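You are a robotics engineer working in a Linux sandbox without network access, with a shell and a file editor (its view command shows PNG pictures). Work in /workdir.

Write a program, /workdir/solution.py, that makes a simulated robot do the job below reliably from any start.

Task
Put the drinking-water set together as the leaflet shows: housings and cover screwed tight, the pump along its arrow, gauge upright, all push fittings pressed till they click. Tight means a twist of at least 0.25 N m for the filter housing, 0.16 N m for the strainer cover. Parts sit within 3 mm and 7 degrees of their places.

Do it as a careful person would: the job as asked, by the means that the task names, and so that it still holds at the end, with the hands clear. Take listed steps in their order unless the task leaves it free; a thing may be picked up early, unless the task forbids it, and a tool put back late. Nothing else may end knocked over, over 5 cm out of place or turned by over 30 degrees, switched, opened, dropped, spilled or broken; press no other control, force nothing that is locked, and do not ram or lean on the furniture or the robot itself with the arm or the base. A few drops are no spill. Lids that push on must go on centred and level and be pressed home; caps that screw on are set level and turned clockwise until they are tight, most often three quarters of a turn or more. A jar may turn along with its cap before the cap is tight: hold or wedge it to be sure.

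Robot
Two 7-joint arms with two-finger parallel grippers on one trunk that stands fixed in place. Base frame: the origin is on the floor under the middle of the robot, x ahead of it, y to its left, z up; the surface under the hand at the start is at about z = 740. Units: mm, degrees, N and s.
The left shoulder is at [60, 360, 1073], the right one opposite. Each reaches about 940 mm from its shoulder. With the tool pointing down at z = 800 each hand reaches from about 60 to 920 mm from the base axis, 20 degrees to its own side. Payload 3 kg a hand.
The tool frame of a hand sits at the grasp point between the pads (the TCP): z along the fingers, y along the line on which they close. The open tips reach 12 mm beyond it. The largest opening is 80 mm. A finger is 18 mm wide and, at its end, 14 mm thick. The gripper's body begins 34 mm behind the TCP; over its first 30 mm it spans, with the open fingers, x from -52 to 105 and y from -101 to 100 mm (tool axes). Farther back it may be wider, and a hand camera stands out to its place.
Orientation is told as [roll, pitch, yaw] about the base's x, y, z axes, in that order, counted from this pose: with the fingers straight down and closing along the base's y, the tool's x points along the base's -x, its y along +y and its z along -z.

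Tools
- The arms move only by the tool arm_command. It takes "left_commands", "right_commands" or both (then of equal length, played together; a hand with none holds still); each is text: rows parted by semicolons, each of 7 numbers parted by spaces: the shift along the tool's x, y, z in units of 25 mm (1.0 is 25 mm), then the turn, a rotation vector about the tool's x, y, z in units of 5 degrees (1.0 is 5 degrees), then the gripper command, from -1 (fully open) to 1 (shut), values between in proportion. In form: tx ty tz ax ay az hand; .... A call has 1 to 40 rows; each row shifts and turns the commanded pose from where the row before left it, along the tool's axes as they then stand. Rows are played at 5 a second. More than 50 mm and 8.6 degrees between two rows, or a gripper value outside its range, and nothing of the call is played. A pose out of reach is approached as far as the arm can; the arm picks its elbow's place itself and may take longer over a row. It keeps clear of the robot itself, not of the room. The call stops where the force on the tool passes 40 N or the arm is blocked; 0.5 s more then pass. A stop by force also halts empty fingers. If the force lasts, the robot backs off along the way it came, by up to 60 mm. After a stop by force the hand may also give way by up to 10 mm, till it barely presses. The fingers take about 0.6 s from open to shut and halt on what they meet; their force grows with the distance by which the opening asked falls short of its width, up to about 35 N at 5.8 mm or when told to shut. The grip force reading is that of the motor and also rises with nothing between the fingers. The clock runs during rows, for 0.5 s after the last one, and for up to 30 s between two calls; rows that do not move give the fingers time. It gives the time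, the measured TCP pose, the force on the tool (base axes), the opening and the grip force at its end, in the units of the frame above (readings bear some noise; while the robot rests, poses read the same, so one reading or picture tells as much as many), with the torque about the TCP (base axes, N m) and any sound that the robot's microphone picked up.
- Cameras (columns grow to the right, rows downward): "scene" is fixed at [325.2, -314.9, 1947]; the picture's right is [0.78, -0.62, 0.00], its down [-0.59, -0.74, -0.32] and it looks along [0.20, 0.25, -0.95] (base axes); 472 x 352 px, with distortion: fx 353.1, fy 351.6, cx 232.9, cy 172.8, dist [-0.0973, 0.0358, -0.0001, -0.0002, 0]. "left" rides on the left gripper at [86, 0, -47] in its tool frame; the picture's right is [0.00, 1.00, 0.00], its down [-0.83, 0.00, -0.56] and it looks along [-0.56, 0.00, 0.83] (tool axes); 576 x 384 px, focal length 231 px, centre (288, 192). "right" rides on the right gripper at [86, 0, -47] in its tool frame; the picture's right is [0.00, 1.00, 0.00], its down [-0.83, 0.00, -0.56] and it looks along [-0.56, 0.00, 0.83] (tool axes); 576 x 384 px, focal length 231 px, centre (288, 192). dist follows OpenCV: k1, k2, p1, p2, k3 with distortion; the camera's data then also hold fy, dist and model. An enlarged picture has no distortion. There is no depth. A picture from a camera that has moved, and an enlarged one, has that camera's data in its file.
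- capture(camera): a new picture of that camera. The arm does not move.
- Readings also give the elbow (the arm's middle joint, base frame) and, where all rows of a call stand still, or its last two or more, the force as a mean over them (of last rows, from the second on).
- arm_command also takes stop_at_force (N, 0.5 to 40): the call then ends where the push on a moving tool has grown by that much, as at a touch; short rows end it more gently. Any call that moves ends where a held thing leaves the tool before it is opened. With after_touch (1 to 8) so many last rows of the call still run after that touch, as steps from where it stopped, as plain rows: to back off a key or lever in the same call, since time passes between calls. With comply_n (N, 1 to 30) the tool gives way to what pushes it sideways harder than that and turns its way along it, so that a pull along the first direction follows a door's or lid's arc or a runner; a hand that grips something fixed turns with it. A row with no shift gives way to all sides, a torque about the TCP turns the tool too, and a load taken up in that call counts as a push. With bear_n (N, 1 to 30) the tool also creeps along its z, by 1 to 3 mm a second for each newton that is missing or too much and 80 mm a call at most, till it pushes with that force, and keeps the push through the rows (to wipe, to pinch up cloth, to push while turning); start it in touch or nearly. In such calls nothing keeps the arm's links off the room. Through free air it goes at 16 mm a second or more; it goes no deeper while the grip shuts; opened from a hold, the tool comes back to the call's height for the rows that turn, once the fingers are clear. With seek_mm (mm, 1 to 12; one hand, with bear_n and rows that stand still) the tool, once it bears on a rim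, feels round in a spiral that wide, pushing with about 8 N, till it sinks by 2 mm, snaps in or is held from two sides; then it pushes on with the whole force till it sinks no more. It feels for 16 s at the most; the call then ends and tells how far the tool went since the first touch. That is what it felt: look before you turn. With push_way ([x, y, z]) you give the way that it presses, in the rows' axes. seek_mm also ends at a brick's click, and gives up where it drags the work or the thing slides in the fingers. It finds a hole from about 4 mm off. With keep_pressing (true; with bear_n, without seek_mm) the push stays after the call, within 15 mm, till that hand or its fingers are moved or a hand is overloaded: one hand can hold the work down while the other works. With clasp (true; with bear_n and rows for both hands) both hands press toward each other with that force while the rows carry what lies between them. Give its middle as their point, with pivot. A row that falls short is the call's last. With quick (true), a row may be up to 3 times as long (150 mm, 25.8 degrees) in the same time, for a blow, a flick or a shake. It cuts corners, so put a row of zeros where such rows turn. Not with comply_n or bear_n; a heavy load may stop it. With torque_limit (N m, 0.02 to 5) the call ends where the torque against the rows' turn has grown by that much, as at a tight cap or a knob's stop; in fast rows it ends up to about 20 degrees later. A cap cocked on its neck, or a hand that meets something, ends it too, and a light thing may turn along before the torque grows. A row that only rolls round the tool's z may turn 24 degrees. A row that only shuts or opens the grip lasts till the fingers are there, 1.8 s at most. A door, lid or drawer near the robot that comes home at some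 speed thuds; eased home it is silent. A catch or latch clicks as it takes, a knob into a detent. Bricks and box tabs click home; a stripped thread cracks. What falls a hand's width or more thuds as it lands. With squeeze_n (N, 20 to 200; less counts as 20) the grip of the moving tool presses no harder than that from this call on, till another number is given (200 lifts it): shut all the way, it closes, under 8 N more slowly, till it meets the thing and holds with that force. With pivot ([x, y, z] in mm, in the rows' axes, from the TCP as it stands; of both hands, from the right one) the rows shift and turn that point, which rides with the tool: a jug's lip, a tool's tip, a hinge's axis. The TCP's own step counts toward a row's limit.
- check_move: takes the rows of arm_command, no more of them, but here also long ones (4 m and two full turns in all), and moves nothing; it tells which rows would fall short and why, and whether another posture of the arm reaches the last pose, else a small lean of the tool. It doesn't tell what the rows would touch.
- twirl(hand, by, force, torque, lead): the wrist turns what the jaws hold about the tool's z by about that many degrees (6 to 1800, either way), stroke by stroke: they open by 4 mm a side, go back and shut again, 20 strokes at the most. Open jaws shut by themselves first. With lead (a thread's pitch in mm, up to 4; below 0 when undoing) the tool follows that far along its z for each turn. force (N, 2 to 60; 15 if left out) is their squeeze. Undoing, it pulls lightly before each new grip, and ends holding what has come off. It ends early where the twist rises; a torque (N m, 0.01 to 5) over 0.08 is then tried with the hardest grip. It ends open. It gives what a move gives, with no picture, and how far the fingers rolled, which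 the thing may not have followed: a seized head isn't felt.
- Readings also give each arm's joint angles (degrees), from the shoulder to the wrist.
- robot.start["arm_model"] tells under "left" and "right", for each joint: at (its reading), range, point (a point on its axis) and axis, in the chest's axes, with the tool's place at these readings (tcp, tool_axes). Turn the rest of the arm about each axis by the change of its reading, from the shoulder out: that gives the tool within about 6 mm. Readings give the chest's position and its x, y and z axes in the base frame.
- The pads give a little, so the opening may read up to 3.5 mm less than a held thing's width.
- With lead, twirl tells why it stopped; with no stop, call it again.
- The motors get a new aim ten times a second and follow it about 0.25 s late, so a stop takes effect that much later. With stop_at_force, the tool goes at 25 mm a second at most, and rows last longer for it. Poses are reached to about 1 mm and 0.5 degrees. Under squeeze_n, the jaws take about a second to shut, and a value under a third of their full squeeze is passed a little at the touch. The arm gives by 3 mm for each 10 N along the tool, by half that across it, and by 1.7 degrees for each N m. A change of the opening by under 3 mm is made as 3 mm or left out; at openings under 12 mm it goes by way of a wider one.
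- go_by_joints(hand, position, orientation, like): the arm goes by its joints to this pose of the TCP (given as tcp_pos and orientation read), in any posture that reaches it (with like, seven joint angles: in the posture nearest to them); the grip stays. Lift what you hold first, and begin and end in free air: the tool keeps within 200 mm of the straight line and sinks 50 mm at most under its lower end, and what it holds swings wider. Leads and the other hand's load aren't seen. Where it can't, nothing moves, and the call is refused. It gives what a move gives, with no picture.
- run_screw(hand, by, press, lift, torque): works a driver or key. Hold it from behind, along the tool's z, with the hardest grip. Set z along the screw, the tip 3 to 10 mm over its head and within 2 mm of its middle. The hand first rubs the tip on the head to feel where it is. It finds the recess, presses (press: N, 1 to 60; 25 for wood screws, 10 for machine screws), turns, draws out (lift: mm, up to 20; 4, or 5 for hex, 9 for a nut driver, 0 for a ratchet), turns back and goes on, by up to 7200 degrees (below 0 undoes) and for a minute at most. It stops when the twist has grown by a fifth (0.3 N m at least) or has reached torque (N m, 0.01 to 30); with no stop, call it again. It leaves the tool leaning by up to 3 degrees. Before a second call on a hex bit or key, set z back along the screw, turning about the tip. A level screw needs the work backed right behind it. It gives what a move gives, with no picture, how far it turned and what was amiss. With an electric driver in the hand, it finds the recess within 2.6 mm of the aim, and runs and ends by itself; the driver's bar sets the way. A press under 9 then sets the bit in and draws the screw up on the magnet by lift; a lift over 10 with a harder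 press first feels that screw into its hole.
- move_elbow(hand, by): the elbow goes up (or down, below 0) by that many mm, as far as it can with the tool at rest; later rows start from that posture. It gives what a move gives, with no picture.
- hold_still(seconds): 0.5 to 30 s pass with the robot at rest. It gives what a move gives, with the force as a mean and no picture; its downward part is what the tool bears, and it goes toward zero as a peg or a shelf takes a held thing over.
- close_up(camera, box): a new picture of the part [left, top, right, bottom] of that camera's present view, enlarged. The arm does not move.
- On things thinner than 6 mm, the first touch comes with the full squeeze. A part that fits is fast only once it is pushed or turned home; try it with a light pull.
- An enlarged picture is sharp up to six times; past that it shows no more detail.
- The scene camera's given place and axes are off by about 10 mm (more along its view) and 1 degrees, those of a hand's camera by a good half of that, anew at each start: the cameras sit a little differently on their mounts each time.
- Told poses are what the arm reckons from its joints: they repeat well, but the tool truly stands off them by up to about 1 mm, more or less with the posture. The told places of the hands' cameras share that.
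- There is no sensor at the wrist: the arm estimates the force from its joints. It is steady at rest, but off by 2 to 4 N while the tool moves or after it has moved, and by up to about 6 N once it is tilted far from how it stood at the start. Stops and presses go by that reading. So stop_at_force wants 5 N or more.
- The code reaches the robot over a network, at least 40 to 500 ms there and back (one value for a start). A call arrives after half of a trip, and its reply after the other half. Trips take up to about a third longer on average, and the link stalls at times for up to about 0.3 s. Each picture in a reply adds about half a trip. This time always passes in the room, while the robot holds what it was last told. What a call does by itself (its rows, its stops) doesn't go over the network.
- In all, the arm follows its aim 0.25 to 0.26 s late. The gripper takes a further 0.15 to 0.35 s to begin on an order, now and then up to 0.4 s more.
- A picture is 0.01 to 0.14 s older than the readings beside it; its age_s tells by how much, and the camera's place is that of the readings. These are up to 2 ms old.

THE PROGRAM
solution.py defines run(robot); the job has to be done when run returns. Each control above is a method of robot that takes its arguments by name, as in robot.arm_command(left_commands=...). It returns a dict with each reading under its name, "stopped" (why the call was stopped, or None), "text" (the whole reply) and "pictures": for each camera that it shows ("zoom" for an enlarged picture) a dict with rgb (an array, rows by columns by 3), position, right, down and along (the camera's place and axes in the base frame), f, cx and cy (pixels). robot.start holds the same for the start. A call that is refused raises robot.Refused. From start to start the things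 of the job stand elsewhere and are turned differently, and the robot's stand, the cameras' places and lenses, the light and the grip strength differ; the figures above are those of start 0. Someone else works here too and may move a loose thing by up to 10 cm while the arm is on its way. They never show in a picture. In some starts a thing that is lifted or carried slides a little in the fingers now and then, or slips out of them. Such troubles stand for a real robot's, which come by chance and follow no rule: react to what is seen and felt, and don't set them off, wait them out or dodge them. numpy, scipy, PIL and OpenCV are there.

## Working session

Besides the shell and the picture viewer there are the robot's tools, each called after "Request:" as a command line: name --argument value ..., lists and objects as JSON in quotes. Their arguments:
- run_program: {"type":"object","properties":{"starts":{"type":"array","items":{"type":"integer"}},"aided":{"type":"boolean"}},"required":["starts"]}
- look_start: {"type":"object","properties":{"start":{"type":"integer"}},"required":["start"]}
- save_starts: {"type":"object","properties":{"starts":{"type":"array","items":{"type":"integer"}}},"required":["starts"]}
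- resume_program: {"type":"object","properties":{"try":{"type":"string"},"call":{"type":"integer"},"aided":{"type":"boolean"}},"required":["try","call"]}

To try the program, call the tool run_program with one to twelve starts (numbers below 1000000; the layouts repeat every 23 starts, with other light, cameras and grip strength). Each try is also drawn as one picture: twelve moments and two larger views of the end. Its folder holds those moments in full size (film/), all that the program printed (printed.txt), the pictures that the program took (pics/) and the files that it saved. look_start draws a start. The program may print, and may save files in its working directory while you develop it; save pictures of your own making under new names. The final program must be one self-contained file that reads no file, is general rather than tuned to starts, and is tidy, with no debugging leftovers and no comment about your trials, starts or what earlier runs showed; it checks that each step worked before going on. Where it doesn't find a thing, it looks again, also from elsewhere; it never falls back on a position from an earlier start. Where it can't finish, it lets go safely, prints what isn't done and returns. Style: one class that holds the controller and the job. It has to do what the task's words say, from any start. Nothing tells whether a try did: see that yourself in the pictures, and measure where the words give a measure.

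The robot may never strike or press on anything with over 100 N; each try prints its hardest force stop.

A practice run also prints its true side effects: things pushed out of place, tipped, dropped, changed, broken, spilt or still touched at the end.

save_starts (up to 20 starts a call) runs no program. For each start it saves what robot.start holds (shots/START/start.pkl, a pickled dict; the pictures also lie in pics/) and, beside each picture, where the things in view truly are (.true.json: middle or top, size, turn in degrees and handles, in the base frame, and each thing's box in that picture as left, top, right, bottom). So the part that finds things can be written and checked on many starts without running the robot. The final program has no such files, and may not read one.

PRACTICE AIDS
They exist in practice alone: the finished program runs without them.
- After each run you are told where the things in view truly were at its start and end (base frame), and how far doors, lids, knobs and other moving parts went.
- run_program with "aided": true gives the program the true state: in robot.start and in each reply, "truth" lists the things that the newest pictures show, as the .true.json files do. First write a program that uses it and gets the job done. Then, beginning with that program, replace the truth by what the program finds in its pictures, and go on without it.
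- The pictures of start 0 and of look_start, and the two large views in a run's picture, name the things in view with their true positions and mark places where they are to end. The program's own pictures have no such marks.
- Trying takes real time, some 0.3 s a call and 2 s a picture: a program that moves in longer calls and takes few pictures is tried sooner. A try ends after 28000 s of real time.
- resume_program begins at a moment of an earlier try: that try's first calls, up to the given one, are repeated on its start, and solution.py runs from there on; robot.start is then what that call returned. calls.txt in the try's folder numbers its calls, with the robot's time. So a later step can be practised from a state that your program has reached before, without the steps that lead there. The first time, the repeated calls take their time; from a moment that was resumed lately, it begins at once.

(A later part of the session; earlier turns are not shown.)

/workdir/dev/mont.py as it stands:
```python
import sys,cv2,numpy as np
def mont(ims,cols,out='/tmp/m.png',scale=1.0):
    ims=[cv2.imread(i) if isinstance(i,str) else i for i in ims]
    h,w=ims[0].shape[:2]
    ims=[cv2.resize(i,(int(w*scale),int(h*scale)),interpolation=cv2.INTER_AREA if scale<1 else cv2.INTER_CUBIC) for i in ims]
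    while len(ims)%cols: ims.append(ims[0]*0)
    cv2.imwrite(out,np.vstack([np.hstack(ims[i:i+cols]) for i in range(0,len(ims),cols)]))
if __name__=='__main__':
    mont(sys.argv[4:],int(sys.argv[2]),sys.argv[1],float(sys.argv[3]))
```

Request:
resume_program --try "049_start26" --call 111

```text
start 26: the program ran to its end; ended at 227 s after 20 calls; force stops 0; side effects: none; picture: runs/051_start26/film.png
truly, at the start (base frame, mm): seal ring middle [504.0, 277.0, 750.0], turned -94.0 degrees; white cartridge middle [783.0, 74.0, 775.0], turned 47.0 degrees; seal ring middle [593.0, 270.0, 750.0], turned -94.0 degrees; black cartridge middle [885.0, 61.0, 775.0], turned -104.0 degrees; seal ring middle [683.0, 264.0, 750.0], turned -94.0 degrees; orange cartridge middle [588.0, 370.0, 775.0], turned -143.0 degrees; strainer mesh middle [832.0, -19.0, 757.0], turned -96.0 degrees; filter housing middle [727.0, -426.0, 768.0], turned -162.0 degrees; filter housing middle [931.0, -503.0, 768.0], turned -98.0 degrees; filter housing middle [526.0, 164.0, 768.0], turned -157.0 degrees; strainer cover middle [504.0, 24.0, 760.0], turned -138.0 degrees; water pump middle [442.0, -488.0, 765.0], turned 123.0 degrees; link pipe middle [472.0, -266.0, 748.0], turned -47.0 degrees; blue hose tail middle [802.0, -218.0, 749.0], turned 119.0 degrees; link pipe middle [806.0, -310.0, 748.0], turned 92.0 degrees; green hose tail middle [376.0, -380.0, 749.0], turned 124.0 degrees
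truly, at the end (base frame, mm): seal ring middle [711.0, -238.0, 766.0], turned 176.0 degrees; white cartridge middle [783.0, 74.0, 775.0], turned 47.0 degrees; seal ring middle [593.0, 271.0, 750.0], turned -94.0 degrees; black cartridge middle [885.0, 61.0, 775.0], turned -104.0 degrees; seal ring middle [683.0, 264.0, 750.0], turned -94.0 degrees; orange cartridge middle [588.0, 370.0, 775.0], turned -143.0 degrees; strainer mesh middle [519.0, -179.0, 757.0], turned 113.0 degrees; filter housing middle [727.0, -426.0, 768.0], turned -162.0 degrees; filter housing middle [931.0, -503.0, 768.0], turned -98.0 degrees; filter housing middle [526.0, 164.0, 768.0], turned -157.0 degrees; strainer cover middle [504.0, 24.0, 760.0], turned -138.0 degrees; water pump middle [442.0, -488.0, 765.0], turned 123.0 degrees; blue hose tail middle [480.0, -110.0, 749.0], turned -60.0 degrees; link pipe middle [806.0, -310.0, 748.0], turned 92.0 degrees; pressure gauge middle [672.0, -512.0, 760.0], turned -131.0 degrees; water set leaflet middle [969.0, -187.0, 873.0], turned -88.0 degrees
True
cpu 1 calls 98
```

```bash
cd /workdir; cat runs/051_start26/trace.txt | cut -c1-260; python3 dev/mont.py /tmp/m.png 3 1 runs/051_start26/f0*.jpg
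```

```text
fit pic1  score 0.16 n130 [ 2.5  1.1  1.6 -0.4  0.1  0. ]
yaw 60
. arm_command {'stop_at_force': 9} c=86 t=199.2 tcp [ 713.6 -238.5  796. ] F [-1.3  1.  -2.3] w 46.7 heard None rolled None STOP the force on the tool changed by as much as was 
. arm_command {'bear_n': 8, 'seek_mm': 3} c=87 t=214.6 tcp [ 716.6 -230.5  792.7] F [-3.2 -0.1 10. ] w 46.7 heard None rolled None STOP None
None
fit pic2  score 0.14 n131 [-0.5  2.1  1.3 -0.2 -0.   0. ]
yaw 345
fit pic3  score 0.58 n146 [-1.2  0.1 -0.7 -0.1 -0.   0. ]
True
cpu 1 calls 98
```

View /tmp/m.png

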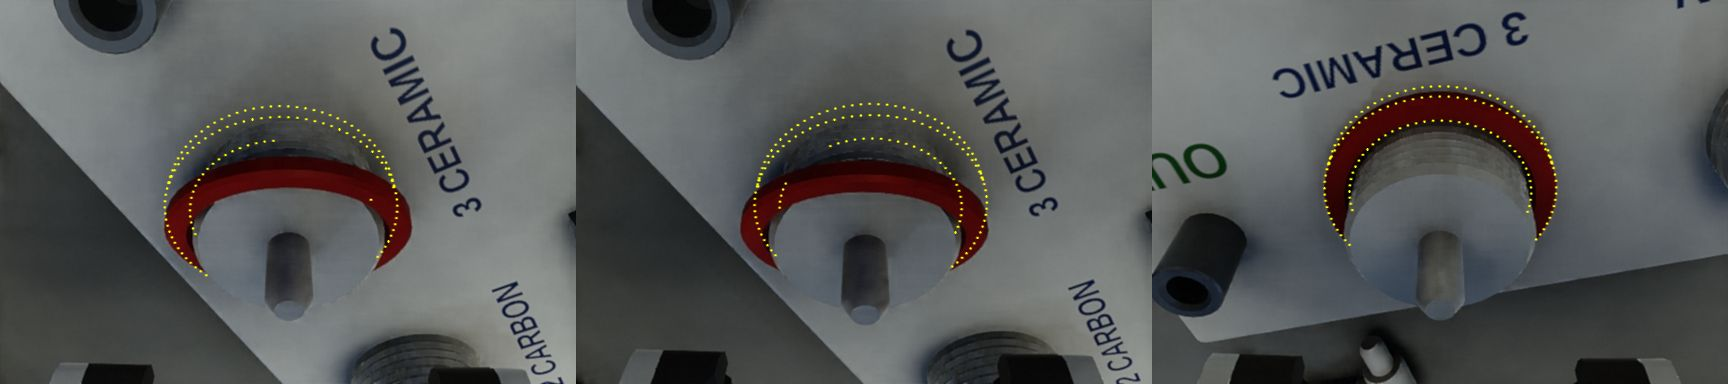

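```bash
cd /workdir && wc -l src/*.py
```

```text
   14 src/00_head.py
  190 src/10_geom.py
  170 src/20_models.py
  138 src/30_fit.py
  288 src/40_find.py
  112 src/50_arm.py
  281 src/60_room.py
  598 src/70_job.py
 1791 total
```

```bash
cd /workdir && cat src/70_job.py
```

```text
# ---------------------------------------------------------------- the controller and the job

SEARCH_ORDER = [BOARD, RING, RING, RING, RACK, PUMP, *CARTRIDGES[1:], LINK, LINK, *TAILS, GAUGE, CARTRIDGES[0], MESH,
                HOUSING, HOUSING, HOUSING, COVER]
PARKS = {hand: pose((380, -520 * side, 1080), DOWN) for hand, side in SIDES.items()}


class Assembler:
    """Works with one hand at a time while the other one is parked."""

    def __init__(self, robot):
        self.robot, self.now = robot, robot.start
        self.hand, self.held, self.clicks = None, None, 0
        self.openings = dict.fromkeys(SIDES, 80.0)
        self.mounts, self.plates = dict.fromkeys(SIDES, np.eye(4)), {}
        self.things, self.floor, self.bench = [], TABLE + 115, None

    # ------------------------------------------------------------ moving

    def call(self, control, **arguments):
        self.now = getattr(self.robot, control)(**arguments)
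        self.clicks += "snap" in str(self.now.get("heard"))
        return self.now["stopped"]

    def read(self, name):
        return np.array(self.now[f"{self.hand}_{name}"])

    def tool(self):
        return pose(self.read("tcp_pos"), Rotation.from_euler("xyz", self.read("orientation"), degrees=True).as_matrix() @ DOWN)

    def play(self, rows, **options):
        """Plays rows of shifts and turns with the grip as it is; tells why they were stopped, if they were."""
        rows = [[*row, 1 - self.openings[self.hand] / 40] for row in rows]
        for first in range(0, len(rows), 40):
            if self.call("arm_command", **{self.hand + "_commands": rows_text(rows[first:first + 40])}, **options):
                break
        return self.now["stopped"]

    def line(self, tool, stride=30.0, **options):
        return self.play(rows_through([self.tool(), tool], stride), **options)

    def settle(self, tool):
        for _ in range(3):
            if is_near(tool, self.tool(), 0.5, 0.35) or self.line(tool):
                break

    def jaws(self, opening, **options):
        if opening != self.openings[self.hand]:
            self.openings[self.hand] = opening
            self.play(np.zeros((2, 6)), **options)

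    def use(self, hand):
        if self.hand not in (None, hand):
            self.go(PARKS[self.hand])
        self.hand = hand

    def others(self, thing=None):
        return [other for other in self.things if other is not thing and not other.lost]

    def travel(self, tool, stride):
        if self.line(tool, stride):
            raise RuntimeError(f"the arm was stopped: {self.now['stopped']}")

    def go(self, tool, opening=None, detour=True):
        """Takes the tool up, over everything and down to a pose; up there the jaws go to the opening."""
        load = carry(inverse(self.held.grip), self.held.thing.sort.shape.hull) if self.held else np.zeros((0, 3))
        maps = height_maps(self.others(self.held and self.held.thing), max(self.floor, TABLE + 62))
        openings = [self.read("grip_width")] + [opening] * (opening is not None)
        path = plan_route(maps, self.hand, self.read("joint angles"), tool, openings, load)
        if path is None or not self.follow(path, opening):
            if not detour:
                raise RuntimeError("there is no way for the arm")
            self.go(pose((480, -250 * SIDES[self.hand], 1080), DOWN), opening, False)
            return self.go(tool, opening, False)
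        if not is_near(tool, self.tool(), 2, 1):
            self.travel(tool, 14)

    def follow(self, path, opening):
        """Goes up to the start of a way and along it, in pieces that are nearly straight; tells whether it got there."""
        tools, start = arm_at(self.hand, path).tool, 0
        rise = tools[0, 2, 3] - self.tool()[2, 3]
        if rise > 4:
            self.travel(shifted(self.tool(), rise * Z), 30)
        if opening is not None:
            self.jaws(opening)
        for end in straight_pieces(tools[:, :3, 3]):
            angles = Rotation.from_matrix(tools[end, :3, :3] @ DOWN).as_euler("xyz", degrees=True)
            try:
                if self.call("go_by_joints", hand=self.hand, position=tools[end, :3, 3].tolist(), orientation=angles.tolist(), like=path[end].tolist()):
                    raise RuntimeError(f"the arm was stopped: {self.now['stopped']}")
            except self.robot.Refused:
                self.play(rows_through([self.tool(), *tools[end:start:-3][::-1]], 30))
            if not is_near(tools[end], self.tool(), 12, 6):
                return False
            start = end
        return True

    def go_to_best(self, tools, opening, others, extras=0.0, above=0.0):
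        """Goes, with the hand that it suits best, over the easiest of the tool poses; gives its number."""
        costs = tool_costs(height_maps(others, self.floor), tools, opening, opening) + extras + self.change_costs()[:, None]
        if not np.isfinite(costs.min()):
            raise RuntimeError("there is no room for the hand")
        side, number = np.unravel_index(costs.argmin(), costs.shape)
        self.use(list(SIDES)[side])
        self.go(shifted(tools[number], above * Z), None if self.held else opening)
        return number

    def change_costs(self):
        return np.array([0.0 if hand == self.hand else 0.8 for hand in SIDES])

    # ------------------------------------------------------------ looking

    def view_of(self, picture):
        view = make_view(picture, self.mounts[self.hand])
        view.blockers = [(finger_solids(self.read("grip_width"), 1.5), self.tool())]
        return view

    def look(self):
        return self.view_of(self.robot.capture(camera=self.hand)["pictures"][self.hand])

    def zoom(self, point, reach, thing=None):
        """An enlarged view round a point, in which all other things count as hiding what lies behind them."""
        camera = self.tool() @ CAMERA @ self.mounts[self.hand]
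        half = np.clip(FOCAL * reach / norm(point - camera[:3, 3]), 32, PICTURE[1] / 2) * PICTURE / PICTURE[1]
        centre = np.clip(pixels(Record(camera=camera, f=FOCAL, centre=PICTURE / 2), point), half, PICTURE - half)
        box = [int(value) for value in np.r_[centre - half, centre + half]]
        view = self.view_of(self.robot.close_up(camera=self.hand, box=box)["pictures"]["zoom"])
        view.blockers += [(other.sort.solids, other.frame) for other in self.others(thing) if norm(other.frame[:3, 3] - point) < 300]
        return view

    def measure(self, thing, spread=(4, 4, 0.7, 0.3, 0.3, 5)):
        """Takes a close look at a resting thing and corrects its pose; tells whether it was there."""
        sort = thing.sort
        view = self.zoom(carry(thing.frame, sort.shape.middle), 1.25 * sort.shape.reach + 10, thing)
        fits = fit_twins([view], sort, thing.frame, spread)
        lead = thing.lead + fits[0].score - fits[-1].score
        fit = fits[0] if lead >= 0 else fits[-1]
        if sort is GAUGE:
            fit = fit_part([view], sort, face_label(view, fit.frame), spread)
        seen = fit.score > sort.plain * (0.6 if thing.faint else 1)
        if seen:
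            thing.frame, thing.lead = on_table(sort, fit.frame), min(abs(lead), 0.1)
        return seen

    def sight_seat(self, view, step, held=None):
        """Corrects where this hand takes the plate to be, from a view of a step's place."""
        blockers = [blocker for blocker in view.blockers if blocker[0] is not BASE.solids] + ([(held.sort.solids, held.frame)] if held else [])
        plate = self.plates[self.hand]
        fit = fit_pose([Record(**{**vars(view), "blockers": blockers})], PLATE, plate, (1.2, 1.2, 0.6, 0.05, 0.05, 0.1),
                       pivot=carry(plate, (*step.at, 20)), spans=(4, 2, 1.5), contrast=7.0, guesses=100)
        return fit.frame if fit.score > 0.3 else plate

    def overview(self, hand, middle):
        """Views of one side of the table, and of the plate from round about."""
        side, views = SIDES[hand], []
        self.use(hand)
        for point, bearing, slant, distance in (((500, middle[1] - 20 * side, TABLE), 10, 8, 390), ((500, middle[1] - 380 * side, TABLE), 0, 5, 420),
                                                ((800, middle[1] - 380 * side, TABLE), 0, 32, 470), ((820, middle[1] - 80 * side, TABLE), 12, 30, 440),
                                                (middle, -20, 48, 260), (middle, 70, 40, 270), (middle, 130, 20, 290)):
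            outward = wrap(heading(point - SHOULDERS[hand]) - bearing * side)
            tools = np.array([looking(point, bearing * side + share * outward, slant + share * (52 - slant), distance + 150 * share)
                              for share in np.linspace(0, 1, 7)])
            possible = np.isfinite(tool_costs(height_maps(self.others(), self.floor), tools, 80, 80)[list(SIDES).index(hand)])
            if possible.any():
                self.go(tools[possible.argmax()], 80.0)
                views.append(self.look())
        return views

    def look_round(self, point, count=2):
        """Views of a point from different sides."""
        ways = np.array([(bearing, slant, distance) for bearing in range(0, 360, 30) for slant in (10, 25, 40, 52) for distance in (260, 360, 500)], float)
        tools, views = np.array([looking(point, *way) for way in ways]), []
        target = Record(camera=pose(np.append(point[:2], TABLE + 12)), blockers=[(other.sort.solids, other.frame) for other in self.others()])
        extras = ways[:, 1] / 30 + ways[:, 2] / 100 + 4 * blocked(target, (tools @ CAMERA)[:, :3, 3])
        for _ in range(count):
            number = self.go_to_best(tools, 80.0, self.others(), extras)
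            extras = extras + 3 * ramp(np.abs(wrap(ways[:, 0] - ways[number, 0])), 90, 0)
            views.append(self.look())
        return views

    def prepare(self, views, thing=None):
        """Sorts the pixels of views by colour, leaving out the known things."""
        for view in views:
            view.blockers[1:] = [(other.sort.solids, other.frame) for other in self.others(thing) if other.sort.name in (BASE.name, LEAFLET.name, BOARD.name)]
            paint(view, self.bench)
        for other in self.others(thing):
            if other.sort is not RACK or thing is None or thing.sort is not RING:
                set_aside(views, other.sort.solids, other.frame)
        return views

    def survey(self):
        """Finds the plate, gauges both cameras on it and finds everything else."""
        for hand in SIDES:
            self.use(hand)
        for point in ((560, -60, TABLE), (640, -200, TABLE), (640, 100, TABLE)):
            self.go(looking(point, 10, 10, 400))
            view = self.look()
            found = fit_pose([view], PLATE, find_plate(view), (10, 10, 6, 0.7, 0.7, 1.2), spans=(20, 10, 5, 3), guesses=1500)
            if found.score > 0.42:
                break
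        else:
            raise RuntimeError("the base plate wasn't found")
        plate, views = pose(np.append(found.frame[:2, 3], PLATE_TOP), turn(heading(found.frame[:3, 0]) * Z)), []
        for hand in ("right", "left"):
            own = self.overview(hand, plate[:3, 3])
            gauged = calibrate(own, plate)
            if gauged is None:
                raise RuntimeError("the base plate can't be measured")
            self.mounts[hand], self.plates[hand] = gauged.mount, gauged.plate
            for view in own:
                view.camera = view.told @ gauged.mount
            views += own[:4]
        self.bench = plate[:2, 3] + np.array([(-410, -675), (420, 675)])
        self.note(BASE, self.plates["right"])
        self.note(LEAFLET, find_leaflet(self.prepare(views), plate).frame)
        self.prepare(views)
        for sort in SEARCH_ORDER:
            hit = match(views, sort, sort.rests[:1 + sort.shape.clear], sort.level, self.bench)
            if hit and not hit.sure:
                views += self.prepare(self.look_round(hit.frame[:3, 3]))
            if not (hit and hit.sure):
                hit = match(views, sort, sort.rests, sort.level, self.bench)
            self.note(sort, hit.frame if hit and hit.sure else None)
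            if hit and hit.sure:
                set_aside(views, sort.solids, hit.frame)
        self.floor = TABLE

    def note(self, sort, frame):
        self.things.append(Record(sort=sort, frame=frame, lost=frame is None, loose=bool(sort.holds), faint=False, lead=0.0,
                                  failed=[], doubts=np.zeros(2 * len(sort.holds) + 2)))

    def best_match(self, views, sort):
        hits = filter(None, (match(views, sort, sort.rests, level, self.bench) for level in {sort.level, TABLE}))
        return max(hits, key=lambda hit: hit.share + 1.5 * hit.score, default=None)

    def seek(self, thing):
        """Looks for a thing that isn't where it was expected: first near by, then all over the table."""
        print(f"looking for the {thing.sort.name}")
        thing.lost, self.floor, views, seen = True, TABLE + 115, [], []
        try:
            for attempt in range(thing.frame is None, 3):
                if attempt:
                    hand = sorted(SIDES, key=lambda hand: thing.frame is None or norm(thing.frame[:3, 3] - SHOULDERS[hand]))[attempt - 1]
                    views += self.prepare(self.overview(hand, self.plates[hand][:3, 3]), thing)
                else:
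                    seen.append(np.append(thing.frame[:2, 3], TABLE))
                    views += self.prepare(self.look_round(seen[-1]), thing)
                hit = self.best_match(views, thing.sort)
                if hit and all(norm(hit.frame[:3, 3] - point) > 100 for point in seen):
                    seen.append(hit.frame[:3, 3])
                    views += self.prepare(self.look_round(seen[-1]), thing)
                    hit = self.best_match(views, thing.sort)
                if hit and hit.sure:
                    thing.frame, thing.lost, thing.lead = hit.frame, False, 0.0
                    return
        finally:
            self.floor = TABLE

    # ------------------------------------------------------------ deciding

    def goal_of(self, step, height=None, plate=None):
        return (self.plates["right"] if plate is None else plate) @ pose((*step.at, step.release if height is None else height))

    def built_before(self, step):
        """The parts that will stand on the plate by the time of a step."""
        return [Record(sort=earlier.sort, frame=self.goal_of(earlier, earlier.seat)) for earlier in STEPS[:step.number]]

    def leg_for(self, thing, step, others, lay=False):
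        sort = thing.sort
        start = pick_costs(others, thing)
        starting = start.costs + thing.doubts + np.repeat(self.change_costs(), len(start.holds))
        leg = plan_leg(others + self.built_before(step) * lay, sort, start.holds, starting, self.goal_of(step), lay)
        return leg and Record(**vars(leg), thing=thing, step=step, tool=start.tools[leg.mode], act=self.bring)

    def move_for(self, thing, step, others, lay=False):
< truncated lines 276-321 >
...)
            self.line(tool, 5, stop_at_force=10)
            if self.tool()[2, 3] < tool[2, 3] + 3:
                way = push.end[:3, 3] - push.tool[:3, 3]
                self.line(shifted(self.tool(), way), 4, stop_at_force=14)
                self.line(shifted(self.tool(), -4 * unit(way)))
                push.thing.frame = push.target
            self.line(shifted(self.tool(), 70 * Z))
            self.seek(push.thing)

    def take(self, leg):
        """Picks a thing up; tells whether it is held."""
        thing, hold = leg.thing, leg.hold
        tool = self.approach(leg, hold.opening)
        if tool is None:
            return False
        self.line(backed_off(tool))
        self.settle(backed_off(tool))
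        for _ in range(2):
            if not self.line(tool, 5, stop_at_force=9):
                self.settle(tool)
                break
        if is_near(tool, self.tool(), 3, 3):
            self.jaws(RING_SQUASHED if thing.sort is RING else 0.0, squeeze_n=thing.sort.squeeze)
            if thing.sort is RING or abs(self.read("grip_width") - hold.width + 1) < 4.5:
                grip = hold.frame @ pose((inverse(tool) @ self.tool())[:3, 3] * (1, 0, 1))
                self.held = Record(thing=thing, grip=grip, width=self.read("grip_width"))
                self.line(backed_off(self.tool(), 15), 5)
                return True
            self.jaws(hold.opening)
        thing.failed.append(tool)
        self.line(backed_off(self.tool()))
        return False

    def check_hold(self, reach):
        """Corrects how the held thing sits in the fingers; gives the view, or None if the thing is gone."""
        thing, tool = self.held.thing, self.tool()
        sort, thing.frame = thing.sort, tool @ inverse(self.held.grip)
        if self.read("grip_width") < self.held.width - 6:
            return None
        view = self.zoom(carry(thing.frame, sort.shape.middle) - reach / 2 * Z, 1.15 * sort.shape.reach + reach / 2 + 8, thing)
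        squash = np.diag([1, self.held.width / (2 * sort.solids[0].half[0]) if sort is RING else 1, 1, 1])
        options = dict(axes=tool[:3, :3], pivot=tool[:3, 3])
        firm = fit_twins([view], sort, thing.frame @ squash, (1.2, 0.7, 1.2, 0.5, 1, 0.5), spans=(3, 2, 1.5), guesses=100, **options)
        slid = fit_part([view], sort, thing.frame @ squash, (6, 0.7, 6, 1, 8, 1), (14, 6, 3, 1.5), guesses=2000, **options)
        fit = (firm[0], slid, firm[-1])[np.argmax([firm[0].score, slid.score - 0.06, firm[-1].score - 0.04 - thing.lead])]
        if fit.score > sort.plain:
            thing.frame = fit.frame @ inverse(squash)
            self.held.grip = inverse(thing.frame) @ tool
        return view if fit.score > sort.plain or sort is not RING else None

    def replan_held(self, leg, lay):
        sort = leg.thing.sort
        holds = [Record(**{**vars(leg.hold), "frame": self.held.grip})] + sort.holds
        starting = np.where(np.arange(2 * len(holds)) == len(holds) * list(SIDES).index(self.hand), 0, np.inf)
        new = plan_leg(self.others(leg.thing), sort, holds, starting, self.goal_of(leg.step), lay)
        if new is None:
            raise RuntimeError(f"the {sort.name} sits badly in the fingers")
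        leg.hold, leg.last, leg.target = new.hold, new.last, new.target

    def bring(self, leg):
        """Carries a thing to its place or to a spot on the table; tells whether it is at its place."""
        thing, step, misses = leg.thing, leg.step, 0
        if not self.take(leg):
            return False
        for _ in range(8):
            hover = step.entry + 8 - step.release if leg.last else 20
            self.go(shifted(leg.target @ self.held.grip, hover * Z))
            view = self.check_hold(25)
            if view is None:
                raise RuntimeError(f"the {thing.sort.name} has slipped out")
            if not is_near(leg.hold.frame, self.held.grip, 5, 5):
                self.replan_held(leg, not leg.last)
                continue
            target = leg.target
            if leg.last:
                target = self.sight_seat(view, step, thing) @ inverse(self.plates["right"]) @ target
            if self.lower(target @ self.held.grip, hover, misses, 11 if thing.sort is RING else 3) or not leg.last:
                thing.frame = target
                self.let_go(leg.hold.release)
                return leg.last
            self.line(shifted(target @ self.held.grip, hover * Z), 8)
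            misses += 1
            if misses == 3:
                thing.doubts[leg.mode] += 6
                self.replan_held(leg, True)
        raise RuntimeError(f"the {thing.sort.name} can't be put down")

    def lower(self, tool, hover, feel=False, leeway=3):
        """Sets the held thing straight down; with feel, it feels round for the way in. Tells whether it got within the leeway."""
        self.settle(shifted(tool, hover * Z))
        if hover > 40 and not self.line(shifted(tool, 14 * Z), 4, stop_at_force=8):
            self.settle(shifted(tool, 14 * Z))
        for attempt in range(2):
            if attempt and feel:
                self.play(np.zeros((2, 6)), bear_n=8, seek_mm=4, push_way=(-self.tool()[2, :3]).tolist())
            self.line(shifted(self.tool(), (tool[2, 3] - 3 - self.tool()[2, 3]) * Z), 2, stop_at_force=7)
            if self.tool()[2, 3] < tool[2, 3] + leeway:
                return True
        return False

    def let_go(self, opening):
        """Opens the jaws and leaves. Beside a cup they sink a little first, which strips it off a pad that it clings to."""
        thing, tool, self.held = self.held.thing, self.tool(), None
        self.jaws(opening)
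        if thing.sort.shape.clear:
            room = headroom(height_maps(self.others())[:1], hand_points(tool[None], opening)).item()
            self.line(shifted(tool, -np.clip(room - 2, 2, 8) * Z), 3, stop_at_force=9)
        self.line(backed_off(tool), 12)
        self.line(shifted(self.tool(), 25 * Z))

    def tuck(self, thing, step):
        """Strokes a ring that hangs on its head down with the fingertips; tells whether it lies on the plate."""
        seat, yaws = thing.frame, np.arange(0, 360, 15)
        tools, extras = self.goal_of(step, step.seat) @ pose(17.5 * Z, about(2, yaws) @ DOWN), np.zeros(len(yaws))
        for attempt in range(6):
            if attempt:
                number = self.go_to_best(tools, 47.0, self.others(thing), extras, above=35)
                extras += 3 * ramp(np.abs(wrap(2 * (yaws - yaws[number]))), 150, 0)
                tool = pose(seat[:3, 3] + 17.5 * Z, tools[number, :3, :3])
                self.settle(shifted(tool, 22 * Z))
                self.line(shifted(tool, -2 * Z), 2, stop_at_force=9)
                self.line(shifted(tool, 50 * Z), 15)
            fit = fit_part([self.zoom(seat[:3, 3], 50, thing)], RING, seat, (1.5, 1.5, 1.5, 1, 1, 0.1))
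            if fit.score > 0.38 and is_near(seat, fit.frame, 3, 4):
                return True
        return False

    def screw(self, thing, step):
        """Turns a housing or the cover down, stroke by stroke, till it is tight; tells whether it is."""
        hold = thing.sort.holds[0]
        opening, yaws = hold.width + 18.0, np.arange(0, 360, 10)
        tools = self.goal_of(step, step.seat) @ pose(axes=about(2, yaws)) @ hold.frame
        free = headroom(height_maps(self.others(thing), filled=thing)[:1], hand_points(tools, opening))[0] > 0
        arcs = np.array([np.abs(wrap(yaws[~free] - yaw)).min(initial=110) - 10 for yaw in yaws])
        seventh = np.array([posture(hand, tools).joints[:, 6] for hand in SIDES])
        arcs = np.minimum(arcs, np.minimum(seventh - LIMITS[0, 6], LIMITS[1, 6] - seventh) - 35)
        number = self.go_to_best(tools, opening, self.others(thing), np.where(arcs >= 20, -arcs / 15, np.inf), above=55)
        arc = arcs[list(SIDES).index(self.hand), number]
        plate = self.sight_seat(self.zoom(carry(self.plates[self.hand], (*step.at, 20)), 110, thing), step, thing)
        start = shifted(plate @ inverse(self.plates["right"]) @ tools[number] @ pose(axes=turn(-arc * Z)), (step.release - step.seat) * Z)
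        self.line(shifted(start, 40 * Z))
        self.line(start, 5, stop_at_force=9)
        turned, tight = 0.0, False
        for _ in range(int(1900 / arc / 2) + 3):
            if tight or not is_near(start, self.tool(), 4, 3):
                break
            self.settle(start)
            stopped = self.call("twirl", hand=self.hand, by=float(2 * arc), force=30, torque=step.torque, lead=THREAD_PITCH)
            rolled, self.openings[self.hand] = self.now.get("fingers rolled", 0), float(self.read("grip_width"))
            turned, tight = turned + rolled, "torque asked" in str(stopped)
            if self.read("grip_width") < hold.width + 8:
                self.jaws(opening)
            if not tight:
                start[2, 3] = max(tools[0, 2, 3], start[2, 3] - THREAD_PITCH * rolled / 360)
                self.play(np.tile([0, 0, 0, 0, 0, -rolled / 50], (10, 1)))
                self.line(start)
        self.line(shifted(self.tool(), 55 * Z), 15)
        return tight and turned > 850

    def press(self, thing, step):
        """Presses a fitting home with the shut fingertips; tells whether it clicked."""
        leans = [np.eye(3)] + [turn(tilt * axis) for tilt in (6, 12, 20) for axis in (X, -X, Y, -Y)]
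        axes = np.array([turn(yaw * Z) @ DOWN @ lean for yaw in range(0, 360, 15) for lean in leans])
        tilts = angle_between(axes[:, :, 2], -Z)
        for point in thing.sort.presses * 2:
            if self.clicks:
                break
            top = carry(self.goal_of(step, step.seat), point)
            tools = pose(top - 12.3 * axes[:, :, 2], axes)
            clear = headroom(height_maps([thing])[:1], hand_points(shifted(tools, 9 * Z), 0))[0] > 0
            tool = tools[self.go_to_best(tools, 0.0, self.others(thing), np.where(clear, tilts / 6, np.inf), above=20)]
            plate = self.sight_seat(self.zoom(top - 25 * Z, 70, thing), step, thing)
            tool = plate @ inverse(self.plates["right"]) @ tool
            self.settle(shifted(tool, 15 * Z))
            self.line(shifted(tool, -4 * Z), 2, stop_at_force=6)
            for force in (16, 24, 30):
                if not self.clicks:
                    self.play(np.zeros((8, 6)), bear_n=force, push_way=(-self.tool()[2, :3]).tolist())
            self.line(shifted(self.tool(), 25 * Z), 10)
        return self.clicks > 0

    # ------------------------------------------------------------ the job

    def carry_out(self, move):
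        """Makes a move and tells whether the thing is now at its place; one that fell over that place and isn't found is taken to be."""
        try:
            return move.act(move)
        except RuntimeError as mishap:
            print(mishap)
        self.play(np.zeros((3, 6)))
        if self.held and self.check_hold(25):
            move.thing.doubts[move.mode] += 4
            self.set_down()
        self.held = None
        self.seek(move.thing)
        if move.last and move.thing.lost and norm((move.thing.frame - move.target)[:2, 3]) < 20:
            move.thing.frame = move.target
            return True
        return False

    def set_down(self):
        """Puts the held thing on the table as it is."""
        thing, axes = self.held.thing, (self.tool() @ inverse(self.held.grip))[:3, :3]
        spots = lay_poses(height_maps(self.others(thing)), thing.sort)
        tools = np.array([resting(thing.sort.shape, axes, spot[:3, 3], TABLE) for spot in spots]) @ self.held.grip
        only = np.array([[0.0 if hand == self.hand else np.inf] for hand in SIDES])
        tool = tools[self.go_to_best(tools, self.openings[self.hand], self.others(thing), only, above=20)]
        self.lower(tool, 20)
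        thing.frame = self.tool() @ inverse(self.held.grip)
        self.let_go(min(80.0, float(self.read("grip_width")) + 20))

    def clear_the_back(self):
        """Brings forward the parts that the growing set would shut in."""
        fixed = [thing for thing in self.others() if not thing.loose]
        for thing in sorted((thing for thing in self.others() if thing.loose), key=lambda thing: -thing.sort.shape.reach):
            step = last_step(thing.sort)
            for _ in range(7):
                if thing.lost or pick_cost(fixed + self.built_before(step), thing) < min(pick_cost(fixed, thing), 20) + 1.5:
                    break
                move = self.next_move([thing], step, lay=True)
                if move is None:
                    break
                self.carry_out(move)

    def fasten(self, thing, step):
        """Makes a part fast that was let go at its place; tells whether it is, or gives None if it has to be taken again."""
        seat = thing.frame = shifted(thing.frame, (step.landing - step.release) * Z)
        seen = step.finish in (None, "press") and self.measure(thing, (1.5, 1.5, 1.5, 1, 1, 2))
        if seen and not is_near(seat, thing.frame, 4, 5):
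            return None
        if getattr(self, step.finish)(thing, step) if step.finish else seen:
            return True
        self.seek(thing)
        return False if thing.lost else None

    def mount(self, step):
        """Does one step of the leaflet; tells whether it is sure to be done."""
        for _ in range(14):
            things = [thing for thing in self.things if thing.sort is step.sort and thing.loose]
            if all(thing.lost for thing in things):
                self.seek(things[0])
            move = self.next_move([thing for thing in things if not thing.lost], step)
            if move is None:
                break
            self.clicks = 0
            done = self.fasten(move.thing, step) if self.carry_out(move) else None
            if done is not None:
                move.thing.frame, move.thing.loose, move.thing.lost = self.goal_of(step, step.seat), False, False
                return done
        raise RuntimeError(f"the {step.sort.name} can't be brought to its place")

    def run(self):
        undone = list(STEPS)
        try:
            self.survey()
            self.clear_the_back()
            for step in STEPS:
                if self.mount(step):
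                    undone = [other for other in undone if other is not step]
                    print(f"{step.sort.name}: in place")
        except (RuntimeError, self.robot.Refused) as trouble:
            print(f"stopped: {trouble}")
        self.withdraw()
        print("not done: " + ", ".join(step.sort.name for step in undone) if undone else "the set is together")

    def withdraw(self):
        """Sets down what the hand still holds and takes the hand away."""
        try:
            if self.held:
                self.set_down()
            self.go(PARKS[self.hand])
        except (RuntimeError, self.robot.Refused) as trouble:
            print(f"the hand stays where it is: {trouble}")


def run(robot):
    Assembler(robot).run()
```

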